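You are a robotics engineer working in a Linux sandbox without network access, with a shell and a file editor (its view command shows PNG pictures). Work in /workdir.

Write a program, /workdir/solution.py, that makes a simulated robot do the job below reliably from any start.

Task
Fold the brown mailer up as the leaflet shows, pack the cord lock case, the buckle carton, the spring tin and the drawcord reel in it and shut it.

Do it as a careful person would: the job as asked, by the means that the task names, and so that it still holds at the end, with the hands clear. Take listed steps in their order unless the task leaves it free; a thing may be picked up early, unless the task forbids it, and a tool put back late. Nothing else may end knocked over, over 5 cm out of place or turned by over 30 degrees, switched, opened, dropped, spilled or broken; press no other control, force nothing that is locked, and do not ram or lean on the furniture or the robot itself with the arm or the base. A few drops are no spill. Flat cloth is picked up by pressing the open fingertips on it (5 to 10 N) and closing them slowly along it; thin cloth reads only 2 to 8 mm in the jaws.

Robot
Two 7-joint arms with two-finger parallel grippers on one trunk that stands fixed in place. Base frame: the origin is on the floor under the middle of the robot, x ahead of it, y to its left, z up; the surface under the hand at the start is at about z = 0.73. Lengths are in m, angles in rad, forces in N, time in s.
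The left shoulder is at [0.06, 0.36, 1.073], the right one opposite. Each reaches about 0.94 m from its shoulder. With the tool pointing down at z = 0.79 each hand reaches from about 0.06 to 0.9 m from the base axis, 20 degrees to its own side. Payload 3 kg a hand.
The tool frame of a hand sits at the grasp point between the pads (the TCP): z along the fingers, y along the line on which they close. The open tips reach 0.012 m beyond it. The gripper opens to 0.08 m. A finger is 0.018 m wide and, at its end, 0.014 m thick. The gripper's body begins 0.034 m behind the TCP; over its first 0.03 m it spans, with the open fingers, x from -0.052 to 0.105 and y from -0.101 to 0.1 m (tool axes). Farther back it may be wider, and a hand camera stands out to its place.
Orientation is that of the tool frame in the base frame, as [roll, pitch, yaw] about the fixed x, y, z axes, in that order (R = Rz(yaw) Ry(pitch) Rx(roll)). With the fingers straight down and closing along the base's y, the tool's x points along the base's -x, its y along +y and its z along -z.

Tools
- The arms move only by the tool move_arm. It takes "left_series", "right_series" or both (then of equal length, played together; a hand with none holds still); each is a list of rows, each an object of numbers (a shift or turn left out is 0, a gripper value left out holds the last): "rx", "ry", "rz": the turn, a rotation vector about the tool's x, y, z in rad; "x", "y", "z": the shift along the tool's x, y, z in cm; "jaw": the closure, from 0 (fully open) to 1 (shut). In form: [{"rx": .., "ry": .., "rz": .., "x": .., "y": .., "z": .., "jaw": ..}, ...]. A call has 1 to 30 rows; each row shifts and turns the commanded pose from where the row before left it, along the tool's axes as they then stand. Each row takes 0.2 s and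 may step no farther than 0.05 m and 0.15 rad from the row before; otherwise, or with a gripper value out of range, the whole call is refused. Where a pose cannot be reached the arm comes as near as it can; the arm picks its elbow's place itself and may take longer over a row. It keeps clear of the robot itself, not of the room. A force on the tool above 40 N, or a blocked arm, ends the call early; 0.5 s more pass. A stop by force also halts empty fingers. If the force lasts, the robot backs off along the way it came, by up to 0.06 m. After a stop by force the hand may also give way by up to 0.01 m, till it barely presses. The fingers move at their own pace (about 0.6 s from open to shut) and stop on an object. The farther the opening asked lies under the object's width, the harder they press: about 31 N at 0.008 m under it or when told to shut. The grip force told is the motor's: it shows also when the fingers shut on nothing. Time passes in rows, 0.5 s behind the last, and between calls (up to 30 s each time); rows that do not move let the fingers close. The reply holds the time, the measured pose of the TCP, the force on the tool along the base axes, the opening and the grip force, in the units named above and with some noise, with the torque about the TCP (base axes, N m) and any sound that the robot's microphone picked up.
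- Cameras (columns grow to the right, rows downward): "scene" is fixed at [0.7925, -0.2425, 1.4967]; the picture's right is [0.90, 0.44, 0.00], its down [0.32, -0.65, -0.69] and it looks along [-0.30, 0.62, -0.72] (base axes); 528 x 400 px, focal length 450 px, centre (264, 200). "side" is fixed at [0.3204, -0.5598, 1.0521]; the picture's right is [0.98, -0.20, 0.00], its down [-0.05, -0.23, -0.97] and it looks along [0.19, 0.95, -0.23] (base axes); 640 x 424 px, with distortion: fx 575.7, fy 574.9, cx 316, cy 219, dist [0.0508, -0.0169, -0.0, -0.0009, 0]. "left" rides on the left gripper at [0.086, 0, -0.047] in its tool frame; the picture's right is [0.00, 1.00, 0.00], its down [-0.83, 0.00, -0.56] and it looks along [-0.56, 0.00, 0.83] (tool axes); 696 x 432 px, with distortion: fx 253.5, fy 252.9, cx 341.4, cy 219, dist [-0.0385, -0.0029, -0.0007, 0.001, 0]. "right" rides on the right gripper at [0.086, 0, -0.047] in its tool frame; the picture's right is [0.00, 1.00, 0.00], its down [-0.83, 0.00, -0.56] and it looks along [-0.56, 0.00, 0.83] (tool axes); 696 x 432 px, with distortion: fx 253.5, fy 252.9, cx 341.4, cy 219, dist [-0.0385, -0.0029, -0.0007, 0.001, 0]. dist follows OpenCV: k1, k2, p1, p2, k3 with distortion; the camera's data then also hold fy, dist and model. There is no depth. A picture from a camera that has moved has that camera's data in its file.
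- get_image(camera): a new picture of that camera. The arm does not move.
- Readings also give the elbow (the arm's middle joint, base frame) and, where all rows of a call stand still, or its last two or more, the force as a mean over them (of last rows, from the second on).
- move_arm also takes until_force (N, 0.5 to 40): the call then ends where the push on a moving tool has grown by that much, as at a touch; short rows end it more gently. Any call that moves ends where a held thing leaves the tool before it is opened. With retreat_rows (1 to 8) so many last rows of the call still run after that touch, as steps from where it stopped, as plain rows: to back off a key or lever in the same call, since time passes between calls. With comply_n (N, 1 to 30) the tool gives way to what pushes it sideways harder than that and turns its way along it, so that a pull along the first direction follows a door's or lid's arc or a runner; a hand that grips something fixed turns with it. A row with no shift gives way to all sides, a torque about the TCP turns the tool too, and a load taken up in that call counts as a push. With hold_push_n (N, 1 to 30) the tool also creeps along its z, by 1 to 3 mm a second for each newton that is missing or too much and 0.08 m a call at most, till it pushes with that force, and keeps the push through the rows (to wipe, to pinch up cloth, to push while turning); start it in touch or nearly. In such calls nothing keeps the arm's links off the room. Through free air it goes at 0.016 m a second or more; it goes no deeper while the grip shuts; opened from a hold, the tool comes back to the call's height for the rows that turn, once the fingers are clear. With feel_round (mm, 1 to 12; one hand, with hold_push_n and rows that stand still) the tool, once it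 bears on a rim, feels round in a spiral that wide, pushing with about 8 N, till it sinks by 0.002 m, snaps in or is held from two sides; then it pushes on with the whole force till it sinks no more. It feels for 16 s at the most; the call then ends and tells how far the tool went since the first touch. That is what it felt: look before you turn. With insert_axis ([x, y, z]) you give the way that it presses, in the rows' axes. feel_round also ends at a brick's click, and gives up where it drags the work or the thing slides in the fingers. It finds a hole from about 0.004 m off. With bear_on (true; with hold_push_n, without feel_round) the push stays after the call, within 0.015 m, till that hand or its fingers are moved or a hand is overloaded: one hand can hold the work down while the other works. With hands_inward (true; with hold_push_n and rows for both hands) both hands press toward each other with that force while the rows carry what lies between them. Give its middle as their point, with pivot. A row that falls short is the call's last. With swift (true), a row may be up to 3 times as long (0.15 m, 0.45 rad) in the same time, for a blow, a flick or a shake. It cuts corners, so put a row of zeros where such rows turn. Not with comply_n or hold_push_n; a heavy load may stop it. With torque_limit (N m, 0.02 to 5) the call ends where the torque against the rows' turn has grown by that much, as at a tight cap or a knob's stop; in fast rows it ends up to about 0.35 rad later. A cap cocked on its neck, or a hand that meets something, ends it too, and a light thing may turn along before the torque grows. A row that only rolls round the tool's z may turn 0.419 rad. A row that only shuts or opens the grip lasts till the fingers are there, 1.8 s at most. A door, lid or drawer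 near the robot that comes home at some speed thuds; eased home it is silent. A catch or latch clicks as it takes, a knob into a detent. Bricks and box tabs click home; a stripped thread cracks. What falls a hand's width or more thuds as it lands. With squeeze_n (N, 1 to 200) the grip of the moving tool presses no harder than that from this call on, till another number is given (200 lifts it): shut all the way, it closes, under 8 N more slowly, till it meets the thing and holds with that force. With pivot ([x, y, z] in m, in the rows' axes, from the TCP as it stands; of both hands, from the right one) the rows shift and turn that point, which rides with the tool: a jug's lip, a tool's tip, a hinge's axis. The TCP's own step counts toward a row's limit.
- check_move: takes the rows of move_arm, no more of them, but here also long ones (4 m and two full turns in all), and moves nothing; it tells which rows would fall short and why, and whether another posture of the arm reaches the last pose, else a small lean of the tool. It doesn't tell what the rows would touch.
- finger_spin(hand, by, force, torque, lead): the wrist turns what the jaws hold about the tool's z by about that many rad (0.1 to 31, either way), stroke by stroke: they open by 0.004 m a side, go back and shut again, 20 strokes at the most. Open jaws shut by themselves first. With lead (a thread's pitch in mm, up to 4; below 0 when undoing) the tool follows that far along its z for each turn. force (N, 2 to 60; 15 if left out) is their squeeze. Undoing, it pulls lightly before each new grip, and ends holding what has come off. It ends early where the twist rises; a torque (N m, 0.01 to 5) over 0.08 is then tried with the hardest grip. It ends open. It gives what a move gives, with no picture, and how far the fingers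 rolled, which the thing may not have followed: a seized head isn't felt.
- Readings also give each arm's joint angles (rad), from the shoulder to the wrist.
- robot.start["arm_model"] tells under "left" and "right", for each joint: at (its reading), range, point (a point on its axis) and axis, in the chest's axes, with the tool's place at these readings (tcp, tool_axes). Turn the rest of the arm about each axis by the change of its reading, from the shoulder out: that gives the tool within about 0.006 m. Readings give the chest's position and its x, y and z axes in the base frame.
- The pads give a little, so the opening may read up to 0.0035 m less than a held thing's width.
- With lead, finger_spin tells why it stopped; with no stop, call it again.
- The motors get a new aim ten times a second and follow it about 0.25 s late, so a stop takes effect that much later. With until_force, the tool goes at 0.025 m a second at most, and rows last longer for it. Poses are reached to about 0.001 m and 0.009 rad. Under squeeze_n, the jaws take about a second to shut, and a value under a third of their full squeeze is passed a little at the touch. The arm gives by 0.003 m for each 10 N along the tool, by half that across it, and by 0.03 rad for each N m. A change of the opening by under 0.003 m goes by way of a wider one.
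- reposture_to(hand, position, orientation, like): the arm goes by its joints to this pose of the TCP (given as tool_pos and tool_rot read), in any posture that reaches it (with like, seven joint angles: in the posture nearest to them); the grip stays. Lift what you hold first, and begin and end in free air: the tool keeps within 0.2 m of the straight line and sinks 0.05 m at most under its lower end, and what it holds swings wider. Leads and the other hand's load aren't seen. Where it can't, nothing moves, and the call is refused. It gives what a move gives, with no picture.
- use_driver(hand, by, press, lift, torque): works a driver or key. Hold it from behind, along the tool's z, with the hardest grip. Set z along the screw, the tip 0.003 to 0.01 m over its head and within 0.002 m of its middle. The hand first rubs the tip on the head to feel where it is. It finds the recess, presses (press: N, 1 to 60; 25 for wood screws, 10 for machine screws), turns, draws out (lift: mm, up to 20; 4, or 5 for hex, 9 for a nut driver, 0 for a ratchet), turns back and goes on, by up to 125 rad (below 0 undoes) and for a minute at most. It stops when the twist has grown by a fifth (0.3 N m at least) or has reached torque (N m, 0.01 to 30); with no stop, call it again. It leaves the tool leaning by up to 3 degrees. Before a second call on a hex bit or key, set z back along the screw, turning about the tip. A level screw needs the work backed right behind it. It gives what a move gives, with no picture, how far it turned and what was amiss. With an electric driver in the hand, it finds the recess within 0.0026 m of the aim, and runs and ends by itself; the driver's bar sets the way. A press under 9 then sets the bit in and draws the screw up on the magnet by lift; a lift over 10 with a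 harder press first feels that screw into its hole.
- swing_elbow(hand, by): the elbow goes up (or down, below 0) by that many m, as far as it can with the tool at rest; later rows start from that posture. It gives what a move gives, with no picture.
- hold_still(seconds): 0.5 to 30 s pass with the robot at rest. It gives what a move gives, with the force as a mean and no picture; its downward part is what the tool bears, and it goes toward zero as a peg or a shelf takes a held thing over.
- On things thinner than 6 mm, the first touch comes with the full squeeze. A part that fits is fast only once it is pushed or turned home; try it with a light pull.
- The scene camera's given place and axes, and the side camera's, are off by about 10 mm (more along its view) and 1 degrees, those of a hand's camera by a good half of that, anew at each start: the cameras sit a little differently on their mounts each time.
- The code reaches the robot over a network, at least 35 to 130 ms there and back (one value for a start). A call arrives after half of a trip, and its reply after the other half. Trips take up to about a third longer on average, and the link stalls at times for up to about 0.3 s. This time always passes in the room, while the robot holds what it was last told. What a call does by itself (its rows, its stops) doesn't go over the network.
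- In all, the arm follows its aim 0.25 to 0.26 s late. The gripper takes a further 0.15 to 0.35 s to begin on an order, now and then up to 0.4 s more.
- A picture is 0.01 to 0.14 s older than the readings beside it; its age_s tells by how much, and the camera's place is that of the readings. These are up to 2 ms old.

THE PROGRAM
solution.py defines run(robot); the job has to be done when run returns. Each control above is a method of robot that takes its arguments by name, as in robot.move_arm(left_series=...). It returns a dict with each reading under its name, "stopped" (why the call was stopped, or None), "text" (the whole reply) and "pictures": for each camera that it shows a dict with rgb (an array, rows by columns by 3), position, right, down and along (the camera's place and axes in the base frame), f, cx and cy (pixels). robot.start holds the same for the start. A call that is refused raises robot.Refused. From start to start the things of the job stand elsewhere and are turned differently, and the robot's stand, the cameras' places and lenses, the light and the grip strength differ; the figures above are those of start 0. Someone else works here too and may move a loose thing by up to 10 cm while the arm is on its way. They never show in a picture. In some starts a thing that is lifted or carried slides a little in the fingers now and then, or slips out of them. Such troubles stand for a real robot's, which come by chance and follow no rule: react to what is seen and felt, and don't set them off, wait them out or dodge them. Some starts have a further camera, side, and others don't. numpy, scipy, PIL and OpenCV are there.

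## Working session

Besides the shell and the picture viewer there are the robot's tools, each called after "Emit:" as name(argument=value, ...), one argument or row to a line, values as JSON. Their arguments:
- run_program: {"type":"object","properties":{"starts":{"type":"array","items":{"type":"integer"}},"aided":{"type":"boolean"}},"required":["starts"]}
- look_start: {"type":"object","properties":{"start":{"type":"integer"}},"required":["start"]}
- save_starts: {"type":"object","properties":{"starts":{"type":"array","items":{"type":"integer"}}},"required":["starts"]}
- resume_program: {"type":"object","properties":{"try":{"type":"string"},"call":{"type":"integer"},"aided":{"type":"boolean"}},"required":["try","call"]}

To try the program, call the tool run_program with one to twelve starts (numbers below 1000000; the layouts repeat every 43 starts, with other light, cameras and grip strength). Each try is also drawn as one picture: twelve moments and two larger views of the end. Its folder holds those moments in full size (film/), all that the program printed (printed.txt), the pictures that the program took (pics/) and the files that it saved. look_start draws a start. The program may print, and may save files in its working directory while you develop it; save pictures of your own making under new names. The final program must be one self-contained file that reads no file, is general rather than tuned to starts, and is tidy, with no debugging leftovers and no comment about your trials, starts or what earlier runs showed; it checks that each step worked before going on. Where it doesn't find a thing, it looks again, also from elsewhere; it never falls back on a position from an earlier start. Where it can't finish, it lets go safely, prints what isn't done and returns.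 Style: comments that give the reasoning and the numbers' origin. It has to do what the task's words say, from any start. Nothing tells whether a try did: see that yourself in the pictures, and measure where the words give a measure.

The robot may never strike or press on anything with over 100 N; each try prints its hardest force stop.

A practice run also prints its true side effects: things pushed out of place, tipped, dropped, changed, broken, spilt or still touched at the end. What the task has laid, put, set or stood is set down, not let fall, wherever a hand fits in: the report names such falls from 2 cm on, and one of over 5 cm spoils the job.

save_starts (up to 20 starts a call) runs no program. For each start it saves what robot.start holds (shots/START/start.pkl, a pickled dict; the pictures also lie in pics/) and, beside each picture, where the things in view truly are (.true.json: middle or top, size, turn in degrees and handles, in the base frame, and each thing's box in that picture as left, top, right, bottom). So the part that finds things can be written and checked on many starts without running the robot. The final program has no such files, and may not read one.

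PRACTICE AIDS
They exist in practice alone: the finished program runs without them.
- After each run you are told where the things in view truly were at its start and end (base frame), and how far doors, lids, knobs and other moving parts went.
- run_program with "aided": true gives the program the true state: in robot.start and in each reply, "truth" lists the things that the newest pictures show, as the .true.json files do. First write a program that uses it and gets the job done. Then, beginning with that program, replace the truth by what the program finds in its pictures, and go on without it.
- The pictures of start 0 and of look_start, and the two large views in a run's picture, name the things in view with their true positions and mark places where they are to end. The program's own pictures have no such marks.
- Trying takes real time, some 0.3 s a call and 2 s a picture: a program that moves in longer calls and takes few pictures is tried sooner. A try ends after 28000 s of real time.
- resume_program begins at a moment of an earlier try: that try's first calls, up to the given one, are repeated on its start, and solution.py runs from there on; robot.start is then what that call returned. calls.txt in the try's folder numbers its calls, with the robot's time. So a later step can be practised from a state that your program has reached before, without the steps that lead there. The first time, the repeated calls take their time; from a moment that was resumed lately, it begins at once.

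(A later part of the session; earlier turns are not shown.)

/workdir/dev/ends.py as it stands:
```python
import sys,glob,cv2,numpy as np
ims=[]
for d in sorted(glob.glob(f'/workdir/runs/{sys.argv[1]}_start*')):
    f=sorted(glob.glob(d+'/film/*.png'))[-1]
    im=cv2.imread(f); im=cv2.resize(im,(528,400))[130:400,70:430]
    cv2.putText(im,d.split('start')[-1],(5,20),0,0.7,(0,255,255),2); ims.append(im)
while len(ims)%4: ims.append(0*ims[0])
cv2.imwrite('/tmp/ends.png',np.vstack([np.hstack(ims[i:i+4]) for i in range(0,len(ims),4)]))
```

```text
truly, parts that move: brown mailer lid turns from 90 (shut) to 0 (open) degrees: -0 at the start, -0 to 94.8 on the way, 94.8 at the end; brown mailer left lid wing turns from 90 (shut) to 0 (open) degrees: 0 at the start, -1.3 to 172 on the way, 95.3 at the end; brown mailer back wall turns from 90 (shut) to 0 (open) degrees: -0 at the start, -0 to 91.3 on the way, 86.3 at the end; brown mailer left back ear turns from 90 (shut) to 0 (open) degrees: 0 at the start, 0 to 147.9 on the way, 89.4 at the end; brown mailer tuck flap turns from 90 (shut) to 0 (open) degrees: -0 at the start, -1.8 to 102.3 on the way, 84.2 at the end; brown mailer right lid wing turns from 90 (shut) to 0 (open) degrees: 0 at the start, -1.5 to 172 on the way, 93.9 at the end; brown mailer right back ear turns from 90 (shut) to 0 (open) degrees: 0 at the start, 0 to 143.4 on the way, 89.5 at the end; brown mailer left outer wall turns from 90 (shut) to 0 (open) degrees: -0 at the start, -0 to 90.4 on the way, 89.5 at the end
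The mailer is folded, packed and shut.

start 254: the program ran to its end; ended at 841 s after 442 calls; force stops 3, the hardest at 40 N; side effects: none; picture: runs/096_start254/film.png
truly, at the start (base frame, m): brown mailer middle [0.427, 0.137, 0.731], turned -32.0 degrees; cord lock case middle [0.359, 0.391, 0.741], turned -159.0 degrees; brown mailer inside top [0.429, 0.14, 0.733], turned -32.0 degrees; buckle carton middle [0.52, 0.576, 0.74], turned 30.0 degrees; spring tin middle [0.609, 0.483, 0.74], turned 53.0 degrees; drawcord reel middle [0.486, 0.461, 0.74], turned 30.0 degrees; brown mailer front wall middle [0.383, 0.065, 0.731], turned to 0.0 degrees (shut 90.0, open 0.0); brown mailer right front ear middle [0.481, 0.006, 0.731], turned to -0.0 degrees (shut 90.0, open 0.0); brown mailer right outer wall middle [0.531, 0.072, 0.731], turned to -0.0 degrees (shut 90.0, open 0.0); brown mailer left front ear middle [0.286, 0.126, 0.731], turned to -0.0 degrees (shut 90.0, open 0.0); brown mailer right wall top middle [0.559, 0.055, 0.731], turned to 0.0 degrees (shut 90.0, open 0.0); brown mailer back wall middle [0.472, 0.209, 0.731], turned to -0.0 degrees (shut 90.0, open 0.0); brown mailer right inner wall middle [0.586, 0.038, 0.731], turned to 0.0 degrees (shut 90.0, open 0.0); liner ring middle [0.425, -0.165, 0.75], turned -90.0 degrees; brown mailer left outer wall middle [0.323, 0.201, 0.731], turned to -0.0 degrees (shut 90.0, open 0.0); brown mailer right back ear middle [0.568, 0.147, 0.731], turned to 0.0 degrees (shut 90.0, open 0.0)
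truly, at the end (base frame, m): brown mailer middle [0.486, 0.129, 0.731], turned -88.0 degrees; cord lock case middle [0.514, 0.153, 0.744], turned -88.0 degrees; brown mailer inside top [0.49, 0.129, 0.733], turned -88.0 degrees; buckle carton middle [0.465, 0.087, 0.743], turned -88.0 degrees; spring tin middle [0.515, 0.086, 0.743], turned 155.0 degrees; drawcord reel middle [0.461, 0.16, 0.743], turned 32.0 degrees; brown mailer right wall top middle [0.489, 0.039, 0.79], turned to 86.3 degrees (shut 90.0, open 0.0); brown mailer left wall top middle [0.483, 0.219, 0.79], turned to 88.2 degrees (shut 90.0, open 0.0); brown mailer right lid wing middle [0.493, 0.049, 0.768], turned to 93.7 degrees (shut 90.0, open 0.0); brown mailer left lid wing middle [0.488, 0.21, 0.768], turned to 93.1 degrees (shut 90.0, open 0.0); brown mailer right outer wall middle [0.489, 0.036, 0.761], turned to 89.5 degrees (shut 90.0, open 0.0); brown mailer left outer wall middle [0.483, 0.223, 0.761], turned to 89.5 degrees (shut 90.0, open 0.0); brown mailer right inner wall middle [0.489, 0.043, 0.761], turned to 93.0 degrees (shut 90.0, open 0.0); brown mailer right front ear middle [0.457, 0.038, 0.76], turned to 89.5 degrees (shut 90.0, open 0.0); brown mailer left inner wall middle [0.483, 0.216, 0.761], turned to 91.1 degrees (shut 90.0, open 0.0); brown mailer left back ear middle [0.516, 0.22, 0.761], turned to 89.4 degrees (shut 90.0, open 0.0)
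truly, parts that move: brown mailer front wall turns from 90 (shut) to 0 (open) degrees: 0 at the start, 0 to 124.4 on the way, 88.9 at the end; brown mailer right front ear turns from 90 (shut) to 0 (open) degrees: -0 at the start, -0.2 to 94.4 on the way, 89.5 at the end; brown mailer right outer wall turns from 90 (shut) to 0 (open) degrees: -0 at the start, -0 to 91.9 on the way, 89.5 at the end; brown mailer left front ear turns from 90 (shut) to 0 (open) degrees: -0 at the start, -0 to 127.3 on the way, 89.5 at the end; brown mailer right wall top turns from 90 (shut) to 0 (open) degrees: 0 at the start, -0.5 to 96.7 on the way, 86.3 at the end; brown mailer back wall turns from 90 (shut) to 0 (open) degrees: -0 at the start, -0.1 to 91.3 on the way, 86 at the end; brown mailer right inner wall turns from 90 (shut) to 0 (open) degrees: 0 at the start, 0 to 109 on the way, 93 at the end; brown mailer left outer wall turns from 90 (shut) to 0 (open) degrees: -0 at the start, -0 to 90.4 on the way, 89.5 at the end
raising the front wall: stopped in row 9 (right hand): the force on the tool passed its limit at 40 N (the readings are from after the stop); the commanded pose is now the measured one
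packing the spring tin: the spring tin is not in the jaws
The mailer is folded, packed and shut.

start 255: the program ran to its end; ended at 757 s after 398 calls; force stops 0; side effects: none; picture: runs/096_start255/film.png
truly, at the start (base frame, m): brown mailer middle [0.438, 0.076, 0.731], turned 142.0 degrees; cord lock case middle [0.627, 0.276, 0.741], turned 48.0 degrees; brown mailer inside top [0.436, 0.073, 0.733], turned 142.0 degrees; buckle carton middle [0.448, 0.331, 0.74], turned 109.0 degrees; spring tin middle [0.658, 0.4, 0.74], turned -91.0 degrees; drawcord reel middle [0.734, 0.387, 0.74], turned 91.0 degrees; brown mailer left wall top middle [0.561, -0.018, 0.731], turned to 0.0 degrees (shut 90.0, open 0.0); brown mailer left inner wall middle [0.586, -0.037, 0.731], turned to 0.0 degrees (shut 90.0, open 0.0); brown mailer left outer wall middle [0.536, 0.002, 0.731], turned to -0.0 degrees (shut 90.0, open 0.0); brown mailer left front ear middle [0.58, 0.073, 0.731], turned to -0.0 degrees (shut 90.0, open 0.0); brown mailer left back ear middle [0.478, -0.059, 0.731], turned to 0.0 degrees (shut 90.0, open 0.0); brown mailer front wall middle [0.49, 0.143, 0.731], turned to 0.0 degrees (shut 90.0, open 0.0); brown mailer back wall middle [0.387, 0.009, 0.731], turned to -0.0 degrees (shut 90.0, open 0.0); brown mailer left lid wing middle [0.418, -0.12, 0.731], turned to 0.0 degrees (shut 90.0, open 0.0); brown mailer lid middle [0.336, -0.056, 0.731], turned to -0.0 degrees (shut 90.0, open 0.0); liner ring middle [0.475, -0.265, 0.75], turned -90.0 degrees
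truly, at the end (base frame, m): brown mailer middle [0.484, 0.037, 0.732], turned -88.0 degrees; cord lock case middle [0.513, 0.059, 0.744], turned 93.0 degrees; brown mailer inside top [0.488, 0.037, 0.733], turned -88.0 degrees; buckle carton middle [0.463, -0.006, 0.743], turned -88.0 degrees; spring tin middle [0.514, -0.004, 0.743], turned 14.0 degrees; drawcord reel middle [0.459, 0.068, 0.744], turned 94.0 degrees; brown mailer left wall top middle [0.48, 0.127, 0.789], turned to 95.0 degrees (shut 90.0, open 0.0); brown mailer right wall top middle [0.487, -0.053, 0.789], turned to 93.0 degrees (shut 90.0, open 0.0); brown mailer left lid wing middle [0.481, 0.118, 0.767], turned to 93.2 degrees (shut 90.0, open 0.0); brown mailer left outer wall middle [0.48, 0.131, 0.761], turned to 89.6 degrees (shut 90.0, open 0.0); brown mailer left inner wall middle [0.48, 0.124, 0.76], turned to 85.2 degrees (shut 90.0, open 0.0); brown mailer right lid wing middle [0.488, -0.043, 0.767], turned to 93.7 degrees (shut 90.0, open 0.0); brown mailer left back ear middle [0.511, 0.128, 0.759], turned to 89.5 degrees (shut 90.0, open 0.0); brown mailer left front ear middle [0.449, 0.126, 0.76], turned to 89.5 degrees (shut 90.0, open 0.0); brown mailer right outer wall middle [0.487, -0.056, 0.761], turned to 89.5 degrees (shut 90.0, open 0.0); brown mailer right inner wall middle [0.487, -0.049, 0.761], turned to 86.3 degrees (shut 90.0, open 0.0)
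truly, parts that move: brown mailer left wall top turns from 90 (shut) to 0 (open) degrees: 0 at the start, 0 to 95 on the way, 95 at the end; brown mailer left inner wall turns from 90 (shut) to 0 (open) degrees: 0 at the start, 0 to 111.2 on the way, 85.2 at the end; brown mailer left outer wall turns from 90 (shut) to 0 (open) degrees: -0 at the start, -0 to 90.4 on the way, 89.6 at the end; brown mailer left front ear turns from 90 (shut) to 0 (open) degrees: -0 at the start, -0 to 90 on the way, 89.5 at the end; brown mailer left back ear turns from 90 (shut) to 0 (open) degrees: 0 at the start, 0 to 148.6 on the way, 89.5 at the end; brown mailer front wall turns from 90 (shut) to 0 (open) degrees: 0 at the start, 0 to 124.1 on the way, 89 at the end; brown mailer back wall turns from 90 (shut) to 0 (open) degrees: -0 at the start, -0 to 91.3 on the way, 90.5 at the end; brown mailer left lid wing turns from 90 (shut) to 0 (open) degrees: 0 at the start, -2.5 to 172 on the way, 93.2 at the end
The mailer is folded, packed and shut.

start 256: the program ran to its end; ended at 834 s after 438 calls; force stops 0; side effects: none; picture: runs/096_start256/film.png
truly, at the start (base frame, m): brown mailer middle [0.463, 0.125, 0.731], turned 144.0 degrees; cord lock case middle [0.532, 0.396, 0.741], turned 33.0 degrees; brown mailer inside top [0.461, 0.121, 0.733], turned 144.0 degrees; buckle carton middle [0.669, 0.379, 0.74], turned -20.0 degrees; spring tin middle [0.634, 0.509, 0.74], turned 148.0 degrees; drawcord reel middle [0.37, 0.343, 0.74], turned 13.0 degrees; brown mailer back wall middle [0.414, 0.056, 0.731], turned to -0.0 degrees (shut 90.0, open 0.0); brown mailer left back ear middle [0.508, -0.01, 0.731], turned to 0.0 degrees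 (shut 90.0, open 0.0); brown mailer left outer wall middle [0.563, 0.053, 0.731], turned to -0.0 degrees (shut 90.0, open 0.0); brown mailer left wall top middle [0.589, 0.034, 0.731], turned to 0.0 degrees (shut 90.0, open 0.0); brown mailer lid middle [0.366, -0.012, 0.731], turned to -0.0 degrees (shut 90.0, open 0.0); brown mailer left lid wing middle [0.449, -0.072, 0.731], turned to 0.0 degrees (shut 90.0, open 0.0); brown mailer front wall middle [0.513, 0.193, 0.731], turned to 0.0 degrees (shut 90.0, open 0.0); brown mailer left front ear middle [0.605, 0.126, 0.731], turned to -0.0 degrees (shut 90.0, open 0.0); brown mailer left inner wall middle [0.615, 0.016, 0.731], turned to 0.0 degrees (shut 90.0, open 0.0); brown mailer right back ear middle [0.322, 0.124, 0.731], turned to 0.0 degrees (shut 90.0, open 0.0)
truly, at the end (base frame, m): brown mailer middle [0.477, 0.085, 0.731], turned -89.0 degrees; cord lock case middle [0.505, 0.108, 0.744], turned 91.0 degrees; brown mailer inside top [0.481, 0.085, 0.733], turned -89.0 degrees; buckle carton middle [0.455, 0.045, 0.743], turned 91.0 degrees; spring tin middle [0.504, 0.042, 0.743], turned 71.0 degrees; drawcord reel middle [0.451, 0.118, 0.743], turned 44.0 degrees; brown mailer left wall top middle [0.476, 0.175, 0.79], turned to 86.7 degrees (shut 90.0, open 0.0); brown mailer right wall top middle [0.478, -0.005, 0.79], turned to 82.9 degrees (shut 90.0, open 0.0); brown mailer left lid wing middle [0.478, 0.166, 0.767], turned to 92.9 degrees (shut 90.0, open 0.0); brown mailer left outer wall middle [0.476, 0.179, 0.761], turned to 89.5 degrees (shut 90.0, open 0.0); brown mailer left inner wall middle [0.476, 0.172, 0.761], turned to 92.6 degrees (shut 90.0, open 0.0); brown mailer right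 lid wing middle [0.48, 0.005, 0.767], turned to 94.0 degrees (shut 90.0, open 0.0); brown mailer left back ear middle [0.508, 0.176, 0.76], turned to 89.5 degrees (shut 90.0, open 0.0); brown mailer right outer wall middle [0.478, -0.008, 0.761], turned to 89.5 degrees (shut 90.0, open 0.0); brown mailer left front ear middle [0.444, 0.175, 0.76], turned to 89.5 degrees (shut 90.0, open 0.0); brown mailer right inner wall middle [0.478, -0.001, 0.762], turned to 96.3 degrees (shut 90.0, open 0.0)
truly, parts that move: brown mailer back wall turns from 90 (shut) to 0 (open) degrees: -0 at the start, -0.1 to 91.3 on the way, 88.9 at the end; brown mailer left back ear turns from 90 (shut) to 0 (open) degrees: 0 at the start, 0 to 145.7 on the way, 89.5 at the end; brown mailer left outer wall turns from 90 (shut) to 0 (open) degrees: -0 at the start, -0 to 90.4 on the way, 89.5 at the end; brown mailer left wall top turns from 90 (shut) to 0 (open) degrees: 0 at the start, 0 to 89.6 on the way, 86.7 at the end; brown mailer lid turns from 90 (shut) to 0 (open) degrees: -0 at the start, -0.2 to 92.3 on the way, 92.2 at the end; brown mailer left lid wing turns from 90 (shut) to 0 (open) degrees: 0 at the start, -0.7 to 172 on the way, 92.9 at the end; brown mailer front wall turns from 90 (shut) to 0 (open) degrees: 0 at the start, 0 to 124.4 on the way, 89.1 at the end; brown mailer left front ear turns from 90 (shut) to 0 (open) degrees: -0 at the start, -0 to 90 on the way, 89.5 at the end
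packing the cord lock case: stopped in row 17 (left hand): the held thing left the tool; the commanded pose is now the measured one
packing the cord lock case: the left elbow would meet the wall
The mailer is folded, packed and shut.

start 257: the program ran to its end; ended at 724 s after 369 calls; force stops 0; side effects: none; picture: runs/096_start257/film.png
truly, at the start (base frame, m): brown mailer middle [0.49, 0.055, 0.731], turned -160.0 degrees; cord lock case middle [0.631, 0.285, 0.741], turned 51.0 degrees; brown mailer inside top [0.491, 0.051, 0.733], turned -160.0 degrees; buckle carton middle [0.333, 0.331, 0.74], turned -141.0 degrees; spring tin middle [0.338, 0.249, 0.74], turned -127.0 degrees; drawcord reel middle [0.577, 0.503, 0.74], turned 104.0 degrees; brown mailer back wall middle [0.519, -0.025, 0.731], turned to -0.0 degrees (shut 90.0, open 0.0); brown mailer front wall middle [0.461, 0.134, 0.731], turned to 0.0 degrees (shut 90.0, open 0.0); brown mailer right outer wall middle [0.375, 0.013, 0.731], turned to -0.0 degrees (shut 90.0, open 0.0); brown mailer left outer wall middle [0.605, 0.097, 0.731], turned to -0.0 degrees (shut 90.0, open 0.0); brown mailer right back ear middle [0.411, -0.062, 0.731], turned to 0.0 degrees (shut 90.0, open 0.0); brown mailer right front ear middle [0.354, 0.094, 0.731], turned to -0.0 degrees (shut 90.0, open 0.0); brown mailer right wall top middle [0.345, 0.002, 0.731], turned to 0.0 degrees (shut 90.0, open 0.0); brown mailer left back ear middle [0.626, 0.016, 0.731], turned to 0.0 degrees (shut 90.0, open 0.0); brown mailer left front ear middle [0.569, 0.172, 0.731], turned to -0.0 degrees (shut 90.0, open 0.0); brown mailer left wall top middle [0.635, 0.108, 0.731], turned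 to 0.0 degrees (shut 90.0, open 0.0)
truly, at the end (base frame, m): brown mailer middle [0.481, 0.033, 0.731], turned -86.0 degrees; cord lock case middle [0.508, 0.059, 0.744], turned 94.0 degrees; brown mailer inside top [0.485, 0.034, 0.733], turned -86.0 degrees; buckle carton middle [0.463, -0.009, 0.743], turned 94.0 degrees; spring tin middle [0.509, -0.002, 0.743], turned 157.0 degrees; drawcord reel middle [0.454, 0.065, 0.743], turned 123.0 degrees; brown mailer left wall top middle [0.476, 0.123, 0.789], turned to 94.2 degrees (shut 90.0, open 0.0); brown mailer right wall top middle [0.487, -0.057, 0.79], turned to 84.5 degrees (shut 90.0, open 0.0); brown mailer left lid wing middle [0.481, 0.114, 0.767], turned to 94.9 degrees (shut 90.0, open 0.0); brown mailer left outer wall middle [0.475, 0.127, 0.761], turned to 89.5 degrees (shut 90.0, open 0.0); brown mailer left back ear middle [0.508, 0.125, 0.761], turned to 89.5 degrees (shut 90.0, open 0.0); brown mailer left inner wall middle [0.476, 0.12, 0.761], turned to 85.1 degrees (shut 90.0, open 0.0); brown mailer right lid wing middle [0.491, -0.046, 0.767], turned to 95.0 degrees (shut 90.0, open 0.0); brown mailer right outer wall middle [0.487, -0.06, 0.761], turned to 89.5 degrees (shut 90.0, open 0.0); brown mailer left front ear middle [0.444, 0.121, 0.76], turned to 89.5 degrees (shut 90.0, open 0.0); brown mailer right inner wall middle [0.487, -0.053, 0.762], turned to 94.8 degrees (shut 90.0, open 0.0)
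truly, parts that move: brown mailer back wall turns from 90 (shut) to 0 (open) degrees: -0 at the start, -0 to 91.3 on the way, 86.6 at the end; brown mailer front wall turns from 90 (shut) to 0 (open) degrees: 0 at the start, 0 to 124 on the way, 88.9 at the end; brown mailer right outer wall turns from 90 (shut) to 0 (open) degrees: -0 at the start, -0 to 93.4 on the way, 89.5 at the end; brown mailer left outer wall turns from 90 (shut) to 0 (open) degrees: -0 at the start, -0 to 90.4 on the way, 89.5 at the end; brown mailer right back ear turns from 90 (shut) to 0 (open) degrees: 0 at the start, 0 to 144.6 on the way, 89.5 at the end; brown mailer right front ear turns from 90 (shut) to 0 (open) degrees: -0 at the start, -0 to 97.5 on the way, 89.5 at the end; brown mailer right wall top turns from 90 (shut) to 0 (open) degrees: 0 at the start, -0.5 to 99 on the way, 84.5 at the end; brown mailer left back ear turns from 90 (shut) to 0 (open) degrees: 0 at the start, -0.1 to 147.1 on the way, 89.5 at the end
The mailer is folded, packed and shut.

start 258: the program ran to its end; ended at 737 s after 379 calls; force stops 0; side effects: none; picture: runs/096_start258/film.png
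truly, at the start (base frame, m): brown mailer middle [0.448, 0.131, 0.731], turned -64.0 degrees; cord lock case middle [0.448, 0.426, 0.741], turned 75.0 degrees; brown mailer inside top [0.451, 0.133, 0.733], turned -64.0 degrees; buckle carton middle [0.6, 0.409, 0.74], turned -19.0 degrees; spring tin middle [0.743, 0.546, 0.74], turned 11.0 degrees; drawcord reel middle [0.36, 0.527, 0.74], turned 147.0 degrees; brown mailer right lid wing middle [0.644, 0.112, 0.731], turned to 0.0 degrees (shut 90.0, open 0.0); brown mailer right back ear middle [0.572, 0.065, 0.731], turned to 0.0 degrees (shut 90.0, open 0.0); brown mailer right inner wall middle [0.529, -0.037, 0.731], turned to 0.0 degrees (shut 90.0, open 0.0); brown mailer right wall top middle [0.515, -0.008, 0.731], turned to 0.0 degrees (shut 90.0, open 0.0); brown mailer right outer wall middle [0.501, 0.021, 0.731], turned to -0.0 degrees (shut 90.0, open 0.0); brown mailer lid middle [0.598, 0.204, 0.731], turned to -0.0 degrees (shut 90.0, open 0.0); brown mailer back wall middle [0.524, 0.168, 0.731], turned to -0.0 degrees (shut 90.0, open 0.0); brown mailer tuck flap middle [0.67, 0.239, 0.731], turned to -0.0 degrees (shut 90.0, open 0.0); mailer leaflet middle [0.871, 0.256, 0.863], turned -89.0 degrees; brown mailer right front ear middle [0.422, -0.008, 0.731], turned to -0.0 degrees (shut 90.0, open 0.0)
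truly, at the end (base frame, m): brown mailer middle [0.479, 0.135, 0.731], turned -89.0 degrees; cord lock case middle [0.509, 0.159, 0.744], turned -89.0 degrees; brown mailer inside top [0.483, 0.135, 0.733], turned -89.0 degrees; buckle carton middle [0.455, 0.094, 0.743], turned 90.0 degrees; spring tin middle [0.507, 0.093, 0.743], turned -37.0 degrees; drawcord reel middle [0.452, 0.168, 0.743], turned 28.0 degrees; brown mailer left wall top middle [0.478, 0.226, 0.79], turned to 87.8 degrees (shut 90.0, open 0.0); brown mailer right wall top middle [0.48, 0.045, 0.79], turned to 85.1 degrees (shut 90.0, open 0.0); brown mailer left lid wing middle [0.482, 0.216, 0.768], turned to 93.7 degrees (shut 90.0, open 0.0); brown mailer left outer wall middle [0.478, 0.229, 0.761], turned to 89.5 degrees (shut 90.0, open 0.0); brown mailer left inner wall middle [0.478, 0.222, 0.761], turned to 91.5 degrees (shut 90.0, open 0.0); brown mailer left back ear middle [0.51, 0.226, 0.76], turned to 89.5 degrees (shut 90.0, open 0.0); brown mailer right lid wing middle [0.484, 0.055, 0.768], turned to 95.1 degrees (shut 90.0, open 0.0); brown mailer left front ear middle [0.446, 0.225, 0.76], turned to 89.5 degrees (shut 90.0, open 0.0); brown mailer right outer wall middle [0.48, 0.042, 0.761], turned to 89.5 degrees (shut 90.0, open 0.0); brown mailer right inner wall middle [0.48, 0.049, 0.762], turned to 94.2 degrees (shut 90.0, open 0.0)
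truly, parts that move: brown mailer right lid wing turns from 90 (shut) to 0 (open) degrees: 0 at the start, -1.5 to 172 on the way, 95.1 at the end; brown mailer right back ear turns from 90 (shut) to 0 (open) degrees: 0 at the start, 0 to 146.2 on the way, 89.5 at the end; brown mailer right inner wall turns from 90 (shut) to 0 (open) degrees: 0 at the start, 0 to 103.4 on the way, 94.2 at the end; brown mailer right wall top turns from 90 (shut) to 0 (open) degrees: 0 at the start, -0.4 to 97.4 on the way, 85.1 at the end; brown mailer right outer wall turns from 90 (shut) to 0 (open) degrees: -0 at the start, -0.1 to 91.3 on the way, 89.5 at the end; brown mailer lid turns from 90 (shut) to 0 (open) degrees: -0 at the start, -0 to 93.6 on the way, 93.6 at the end; brown mailer back wall turns from 90 (shut) to 0 (open) degrees: -0 at the start, -0.1 to 91.3 on the way, 87.2 at the end; brown mailer tuck flap turns from 90 (shut) to 0 (open) degrees: -0 at the start, -2.2 to 105.8 on the way, 85.5 at the end
The mailer is folded, packed and shut.

start 259: the program ran to its end; ended at 736 s after 374 calls; force stops 1, the hardest at 40 N; side effects: none; picture: runs/096_start259/film.png
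truly, at the start (base frame, m): brown mailer middle [0.407, 0.123, 0.731], turned -76.0 degrees; cord lock case middle [0.71, 0.515, 0.741], turned -104.0 degrees; brown mailer inside top [0.411, 0.124, 0.733], turned -76.0 degrees; buckle carton middle [0.647, 0.332, 0.74], turned 173.0 degrees; spring tin middle [0.52, 0.343, 0.74], turned -155.0 degrees; drawcord reel middle [0.427, 0.523, 0.74], turned 56.0 degrees; brown mailer right lid wing middle [0.596, 0.065, 0.731], turned to 0.0 degrees (shut 90.0, open 0.0); mailer leaflet middle [0.864, 0.156, 0.863], turned -89.0 degrees; brown mailer right back ear middle [0.516, 0.033, 0.731], turned to 0.0 degrees (shut 90.0, open 0.0); brown mailer tuck flap middle [0.646, 0.185, 0.731], turned to -0.0 degrees (shut 90.0, open 0.0); brown mailer lid middle [0.569, 0.165, 0.731], turned to -0.0 degrees (shut 90.0, open 0.0); brown mailer right inner wall middle [0.454, -0.058, 0.731], turned to 0.0 degrees (shut 90.0, open 0.0); brown mailer right wall top middle [0.446, -0.027, 0.731], turned to 0.0 degrees (shut 90.0, open 0.0); brown mailer back wall middle [0.489, 0.144, 0.731], turned to -0.0 degrees (shut 90.0, open 0.0); brown mailer right outer wall middle [0.438, 0.004, 0.731], turned to -0.0 degrees (shut 90.0, open 0.0); brown mailer left inner wall middle [0.36, 0.304, 0.731], turned to 0.0 degrees (shut 90.0, open 0.0)
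truly, at the end (base frame, m): brown mailer middle [0.482, 0.08, 0.731], turned -90.0 degrees; cord lock case middle [0.511, 0.102, 0.744], turned 90.0 degrees; brown mailer inside top [0.486, 0.08, 0.733], turned -90.0 degrees; buckle carton middle [0.46, 0.041, 0.743], turned -90.0 degrees; spring tin middle [0.51, 0.037, 0.743], turned -146.0 degrees; drawcord reel middle [0.457, 0.114, 0.743], turned -34.0 degrees; brown mailer right wall top middle [0.482, -0.01, 0.789], turned to 93.8 degrees (shut 90.0, open 0.0); brown mailer left wall top middle [0.483, 0.171, 0.789], turned to 93.5 degrees (shut 90.0, open 0.0); brown mailer right lid wing middle [0.487, 0.0, 0.768], turned to 93.9 degrees (shut 90.0, open 0.0); brown mailer left lid wing middle [0.488, 0.161, 0.768], turned to 93.9 degrees (shut 90.0, open 0.0); brown mailer right outer wall middle [0.482, -0.013, 0.761], turned to 89.5 degrees (shut 90.0, open 0.0); brown mailer left outer wall middle [0.483, 0.174, 0.761], turned to 89.5 degrees (shut 90.0, open 0.0); brown mailer right inner wall middle [0.482, -0.006, 0.761], turned to 85.5 degrees (shut 90.0, open 0.0); brown mailer left inner wall middle [0.483, 0.167, 0.761], turned to 85.8 degrees (shut 90.0, open 0.0); brown mailer right back ear middle [0.515, -0.01, 0.761], turned to 89.4 degrees (shut 90.0, open 0.0); brown mailer left front ear middle [0.451, 0.171, 0.76], turned to 89.5 degrees (shut 90.0, open 0.0)
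truly, parts that move: brown mailer right lid wing turns from 90 (shut) to 0 (open) degrees: 0 at the start, -1.5 to 172 on the way, 93.9 at the end; brown mailer right back ear turns from 90 (shut) to 0 (open) degrees: 0 at the start, 0 to 144.2 on the way, 89.4 at the end; brown mailer tuck flap turns from 90 (shut) to 0 (open) degrees: -0 at the start, -3.1 to 103.6 on the way, 84 at the end; brown mailer lid turns from 90 (shut) to 0 (open) degrees: -0 at the start, -1.8 to 94.8 on the way, 94.8 at the end; brown mailer right inner wall turns from 90 (shut) to 0 (open) degrees: 0 at the start, 0 to 107.8 on the way, 85.5 at the end; brown mailer right wall top turns from 90 (shut) to 0 (open) degrees: 0 at the start, -0.5 to 96.4 on the way, 93.8 at the end; brown mailer back wall turns from 90 (shut) to 0 (open) degrees: -0 at the start, -0.1 to 91.3 on the way, 85.8 at the end; brown mailer right outer wall turns from 90 (shut) to 0 (open) degrees: -0 at the start, -0 to 91.6 on the way, 89.5 at the end
The mailer is folded, packed and shut.

start 260: the program ran to its end; ended at 736 s after 395 calls; force stops 0; side effects: none; picture: runs/096_start260/film.png
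truly, at the start (base frame, m): brown mailer middle [0.51, 0.026, 0.731], turned -126.0 degrees; cord lock case middle [0.656, 0.27, 0.741], turned 107.0 degrees; brown mailer inside top [0.513, 0.024, 0.733], turned -126.0 degrees; buckle carton middle [0.695, 0.405, 0.74], turned 92.0 degrees; spring tin middle [0.697, 0.487, 0.74], turned -139.0 degrees; drawcord reel middle [0.482, 0.315, 0.74], turned 57.0 degrees; brown mailer right outer wall middle [0.438, -0.073, 0.731], turned to -0.0 degrees (shut 90.0, open 0.0); brown mailer right back ear middle [0.51, -0.115, 0.731], turned to 0.0 degrees (shut 90.0, open 0.0); brown mailer right wall top middle [0.419, -0.099, 0.731], turned to 0.0 degrees (shut 90.0, open 0.0); brown mailer right inner wall middle [0.4, -0.125, 0.731], turned to 0.0 degrees (shut 90.0, open 0.0); brown mailer back wall middle [0.578, -0.024, 0.731], turned to -0.0 degrees (shut 90.0, open 0.0); brown mailer right front ear middle [0.375, -0.018, 0.731], turned to -0.0 degrees (shut 90.0, open 0.0); brown mailer right lid wing middle [0.585, -0.156, 0.731], turned to 0.0 degrees (shut 90.0, open 0.0); brown mailer front wall middle [0.442, 0.075, 0.731], turned to 0.0 degrees (shut 90.0, open 0.0); brown mailer lid middle [0.645, -0.072, 0.731], turned to -0.0 degrees (shut 90.0, open 0.0); liner ring middle [0.525, -0.265, 0.75], turned -90.0 degrees
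truly, at the end (base frame, m): brown mailer middle [0.477, 0.032, 0.731], turned -89.0 degrees; cord lock case middle [0.506, 0.055, 0.744], turned 91.0 degrees; brown mailer inside top [0.481, 0.032, 0.733], turned -89.0 degrees; buckle carton middle [0.455, -0.007, 0.743], turned 91.0 degrees; spring tin middle [0.506, -0.011, 0.743], turned -93.0 degrees; drawcord reel middle [0.452, 0.066, 0.743], turned 72.0 degrees; brown mailer left wall top middle [0.476, 0.123, 0.79], turned to 87.2 degrees (shut 90.0, open 0.0); brown mailer right wall top middle [0.478, -0.058, 0.79], turned to 84.5 degrees (shut 90.0, open 0.0); brown mailer left lid wing middle [0.481, 0.113, 0.768], turned to 93.4 degrees (shut 90.0, open 0.0); brown mailer left outer wall middle [0.476, 0.126, 0.761], turned to 89.5 degrees (shut 90.0, open 0.0); brown mailer right lid wing middle [0.483, -0.048, 0.768], turned to 94.3 degrees (shut 90.0, open 0.0); brown mailer right outer wall middle [0.478, -0.061, 0.761], turned to 89.5 degrees (shut 90.0, open 0.0); brown mailer left inner wall middle [0.476, 0.119, 0.761], turned to 92.1 degrees (shut 90.0, open 0.0); brown mailer left back ear middle [0.509, 0.123, 0.761], turned to 89.4 degrees (shut 90.0, open 0.0); brown mailer right inner wall middle [0.478, -0.054, 0.762], turned to 94.8 degrees (shut 90.0, open 0.0); brown mailer left front ear middle [0.445, 0.122, 0.76], turned to 89.5 degrees (shut 90.0, open 0.0)
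truly, parts that move: brown mailer right outer wall turns from 90 (shut) to 0 (open) degrees: -0 at the start, -0 to 92.1 on the way, 89.5 at the end; brown mailer right back ear turns from 90 (shut) to 0 (open) degrees: 0 at the start, 0 to 143.6 on the way, 89.5 at the end; brown mailer right wall top turns from 90 (shut) to 0 (open) degrees: 0 at the start, -0.5 to 96.7 on the way, 84.5 at the end; brown mailer right inner wall turns from 90 (shut) to 0 (open) degrees: 0 at the start, 0 to 107.6 on the way, 94.8 at the end; brown mailer back wall turns from 90 (shut) to 0 (open) degrees: -0 at the start, -0.1 to 91.3 on the way, 86.4 at the end; brown mailer right front ear turns from 90 (shut) to 0 (open) degrees: -0 at the start, -0.2 to 94.6 on the way, 89.5 at the end; brown mailer right lid wing turns from 90 (shut) to 0 (open) degrees: 0 at the start, -0.6 to 172 on the way, 94.3 at the end; brown mailer front wall turns from 90 (shut) to 0 (open) degrees: 0 at the start, 0 to 124.8 on the way, 88.9 at the end
The mailer is folded, packed and shut.

start 261: the program ran to its end; ended at 823 s after 415 calls; force stops 0; side effects: none; picture: runs/096_start261/film.png
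truly, at the start (base frame, m): brown mailer middle [0.573, 0.222, 0.731], turned 127.0 degrees; cord lock case middle [0.57, 0.44, 0.741], turned 166.0 degrees; brown mailer inside top [0.57, 0.22, 0.733], turned 127.0 degrees; buckle carton middle [0.432, 0.491, 0.74], turned 53.0 degrees; spring tin middle [0.71, 0.405, 0.74], turned -156.0 degrees; drawcord reel middle [0.668, 0.574, 0.74], turned 146.0 degrees; brown mailer left lid wing middle [0.5, 0.039, 0.731], turned to 0.0 degrees (shut 90.0, open 0.0); brown mailer lid middle [0.439, 0.122, 0.731], turned to -0.0 degrees (shut 90.0, open 0.0); brown mailer left back ear middle [0.575, 0.081, 0.731], turned to 0.0 degrees (shut 90.0, open 0.0); brown mailer tuck flap middle [0.375, 0.075, 0.731], turned to -0.0 degrees (shut 90.0, open 0.0); brown mailer back wall middle [0.505, 0.172, 0.731], turned to -0.0 degrees (shut 90.0, open 0.0); brown mailer right inner wall middle [0.462, 0.372, 0.731], turned to 0.0 degrees (shut 90.0, open 0.0); liner ring middle [0.475, -0.115, 0.75], turned -90.0 degrees; brown mailer right wall top middle [0.481, 0.347, 0.731], turned to 0.0 degrees (shut 90.0, open 0.0); brown mailer right lid wing middle [0.377, 0.205, 0.731], turned to 0.0 degrees (shut 90.0, open 0.0); brown mailer left outer wall middle [0.646, 0.124, 0.731], turned to -0.0 degrees (shut 90.0, open 0.0)
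truly, at the end (base frame, m): brown mailer middle [0.485, 0.184, 0.731], turned -91.0 degrees; cord lock case middle [0.514, 0.207, 0.744], turned -91.0 degrees; brown mailer inside top [0.489, 0.184, 0.733], turned -91.0 degrees; buckle carton middle [0.463, 0.144, 0.743], turned 89.0 degrees; spring tin middle [0.511, 0.139, 0.743], turned -95.0 degrees; drawcord reel middle [0.46, 0.218, 0.743], turned 52.0 degrees; brown mailer left wall top middle [0.487, 0.274, 0.79], turned to 87.7 degrees (shut 90.0, open 0.0); brown mailer right wall top middle [0.483, 0.094, 0.79], turned to 84.0 degrees (shut 90.0, open 0.0); brown mailer left lid wing middle [0.493, 0.264, 0.767], turned to 95.1 degrees (shut 90.0, open 0.0); brown mailer left outer wall middle [0.487, 0.277, 0.761], turned to 89.5 degrees (shut 90.0, open 0.0); brown mailer right lid wing middle [0.49, 0.104, 0.767], turned to 95.4 degrees (shut 90.0, open 0.0); brown mailer right outer wall middle [0.483, 0.09, 0.761], turned to 89.5 degrees (shut 90.0, open 0.0); brown mailer left inner wall middle [0.487, 0.27, 0.761], turned to 91.6 degrees (shut 90.0, open 0.0); brown mailer right inner wall middle [0.483, 0.097, 0.762], turned to 95.3 degrees (shut 90.0, open 0.0); brown mailer left front ear middle [0.456, 0.275, 0.76], turned to 89.5 degrees (shut 90.0, open 0.0); brown mailer right back ear middle [0.517, 0.093, 0.761], turned to 89.4 degrees (shut 90.0, open 0.0)
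truly, parts that move: brown mailer left lid wing turns from 90 (shut) to 0 (open) degrees: 0 at the start, 0 to 172 on the way, 95.1 at the end; brown mailer lid turns from 90 (shut) to 0 (open) degrees: -0 at the start, -0.5 to 95.9 on the way, 95.9 at the end; brown mailer left back ear turns from 90 (shut) to 0 (open) degrees: 0 at the start, 0 to 148.4 on the way, 89.4 at the end; brown mailer tuck flap turns from 90 (shut) to 0 (open) degrees: -0 at the start, -1 to 100.6 on the way, 83 at the end; brown mailer back wall turns from 90 (shut) to 0 (open) degrees: -0 at the start, -0.1 to 91.3 on the way, 85.1 at the end; brown mailer right inner wall turns from 90 (shut) to 0 (open) degrees: 0 at the start, 0 to 109.6 on the way, 95.3 at the end; brown mailer right wall top turns from 90 (shut) to 0 (open) degrees: 0 at the start, -0.5 to 96.1 on the way, 84 at the end; brown mailer right lid wing turns from 90 (shut) to 0 (open) degrees: 0 at the start, -1.9 to 172 on the way, 95.4 at the end
packing the drawcord reel: stopped in row 5 (left hand): the force on the tool changed by as much as was asked; the commanded pose now lies on the row's line, as far along as the tool got
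The mailer is folded, packed and shut.

start 262: the program ran to its end; ended at 743 s after 395 calls; force stops 2, the hardest at 40 N; side effects: none; picture: runs/096_start262/film.png
truly, at the start (base frame, m): brown mailer middle [0.5, 0.119, 0.731], turned -157.0 degrees; cord lock case middle [0.672, 0.325, 0.741], turned -88.0 degrees; brown mailer inside top [0.501, 0.115, 0.733], turned -157.0 degrees; buckle carton middle [0.426, 0.284, 0.74], turned 79.0 degrees; spring tin middle [0.731, 0.405, 0.74], turned -178.0 degrees; drawcord reel middle [0.593, 0.369, 0.74], turned 145.0 degrees; brown mailer back wall middle [0.533, 0.041, 0.731], turned to -0.0 degrees (shut 90.0, open 0.0); brown mailer right back ear middle [0.427, -0.002, 0.731], turned to 0.0 degrees (shut 90.0, open 0.0); brown mailer right lid wing middle [0.47, -0.076, 0.731], turned to 0.0 degrees (shut 90.0, open 0.0); brown mailer lid middle [0.565, -0.035, 0.731], turned to -0.0 degrees (shut 90.0, open 0.0); brown mailer right outer wall middle [0.387, 0.071, 0.731], turned to -0.0 degrees (shut 90.0, open 0.0); brown mailer right wall top middle [0.357, 0.058, 0.731], turned to -0.0 degrees (shut 90.0, open 0.0); brown mailer right inner wall middle [0.328, 0.046, 0.731], turned to -0.0 degrees (shut 90.0, open 0.0); brown mailer left back ear middle [0.637, 0.087, 0.731], turned to 0.0 degrees (shut 90.0, open 0.0); brown mailer tuck flap middle [0.596, -0.108, 0.731], turned to -0.0 degrees (shut 90.0, open 0.0); brown mailer left lid wing middle [0.661, 0.004, 0.731], turned to 0.0 degrees (shut 90.0, open 0.0)
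truly, at the end (base frame, m): brown mailer middle [0.484, 0.033, 0.732], turned -89.0 degrees; cord lock case middle [0.514, 0.056, 0.744], turned -89.0 degrees; brown mailer inside top [0.488, 0.033, 0.733], turned -89.0 degrees; buckle carton middle [0.462, -0.009, 0.743], turned 90.0 degrees; spring tin middle [0.511, -0.009, 0.743], turned -80.0 degrees; drawcord reel middle [0.459, 0.066, 0.744], turned -124.0 degrees; brown mailer left wall top middle [0.483, 0.124, 0.789], turned to 95.0 degrees (shut 90.0, open 0.0); brown mailer right wall top middle [0.485, -0.057, 0.79], turned to 85.2 degrees (shut 90.0, open 0.0); brown mailer left lid wing middle [0.487, 0.114, 0.768], turned to 94.4 degrees (shut 90.0, open 0.0); brown mailer left outer wall middle [0.483, 0.127, 0.761], turned to 89.5 degrees (shut 90.0, open 0.0); brown mailer left inner wall middle [0.483, 0.12, 0.76], turned to 85.1 degrees (shut 90.0, open 0.0); brown mailer right lid wing middle [0.488, -0.047, 0.768], turned to 94.7 degrees (shut 90.0, open 0.0); brown mailer left back ear middle [0.515, 0.124, 0.76], turned to 89.5 degrees (shut 90.0, open 0.0); brown mailer left front ear middle [0.451, 0.123, 0.76], turned to 89.5 degrees (shut 90.0, open 0.0); brown mailer right outer wall middle [0.485, -0.06, 0.761], turned to 89.5 degrees (shut 90.0, open 0.0); brown mailer right inner wall middle [0.485, -0.053, 0.762], turned to 94.0 degrees (shut 90.0, open 0.0)
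truly, parts that move: brown mailer back wall turns from 90 (shut) to 0 (open) degrees: -0 at the start, -0.1 to 91.3 on the way, 87.1 at the end; brown mailer right back ear turns from 90 (shut) to 0 (open) degrees: 0 at the start, 0 to 143.7 on the way, 89.5 at the end; brown mailer right lid wing turns from 90 (shut) to 0 (open) degrees: 0 at the start, -1.4 to 172 on the way, 94.7 at the end; brown mailer lid turns from 90 (shut) to 0 (open) degrees: -0 at the start, -3.6 to 93.5 on the way, 93.4 at the end; brown mailer right outer wall turns from 90 (shut) to 0 (open) degrees: -0 at the start, -0 to 92.5 on the way, 89.5 at the end; brown mailer right wall top turns from 90 (shut) to 0 (open) degrees: -0 at the start, -0.5 to 93.8 on the way, 85.2 at the end; brown mailer right inner wall turns from 90 (shut) to 0 (open) degrees: -0 at the start, -0 to 110.4 on the way, 94 at the end; brown mailer left back ear turns from 90 (shut) to 0 (open) degrees: 0 at the start, -0.1 to 146.5 on the way, 89.5 at the end
raising the front wall: stopped in row 4 (left hand): the force on the tool passed its limit at 40 N (the readings are from after the stop); the commanded pose is now the measured one
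The mailer is folded, packed and shut.
```

```bash
cd /workdir; python3 dev/ends.py 096; grep -n "force on the tool changed" -B3 -A3 runs/096_start261/calls.txt | cut -c1-200 | head -20; head -3 runs/096_start261/calls.txt | cut -c1-200; ls runs/096_start261 runs/096_start261/pics | head -20; cat dev/lm.py
```

```text
1 0.1 s get_image
2 0.3 s get_image
3 7.4 s reposture_to
runs/096_start261:
calls.txt
film
film.png
pics
printed.txt
solution.py

runs/096_start261/pics:
000_left.json
000_left.png
000_right.json
000_right.png
000_scene.json
000_scene.png
000_side.json
000_side.png
001_left.json
001_left.png
002_right.json
# usage: lm.py run from to [cols] : montage of left pictures
from PIL import Image, ImageDraw
import glob,sys
run,a,b=sys.argv[1],int(sys.argv[2]),int(sys.argv[3]); C=int(sys.argv[4]) if len(sys.argv)>4 else 4
names=[n for n in sorted(glob.glob(f'/workdir/runs/{run}/pics/*_left.png')) if a<=int(n.split('/')[-1][:3])<=b]
print([n.split('/')[-1][:3] for n in names])
W,H=(464,288) if C>2 else (696,432)
im=Image.new('RGB',(W*C,H*((len(names)+C-1)//C)))
for i,n in enumerate(names):
    t=Image.open(n).convert('RGB').resize((W,H)); ImageDraw.Draw(t).text((4,4),n.split('/')[-1],fill=(255,0,0)); im.paste(t,((i%C)*W,(i//C)*H))
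im.save('/tmp/m0.png')
```

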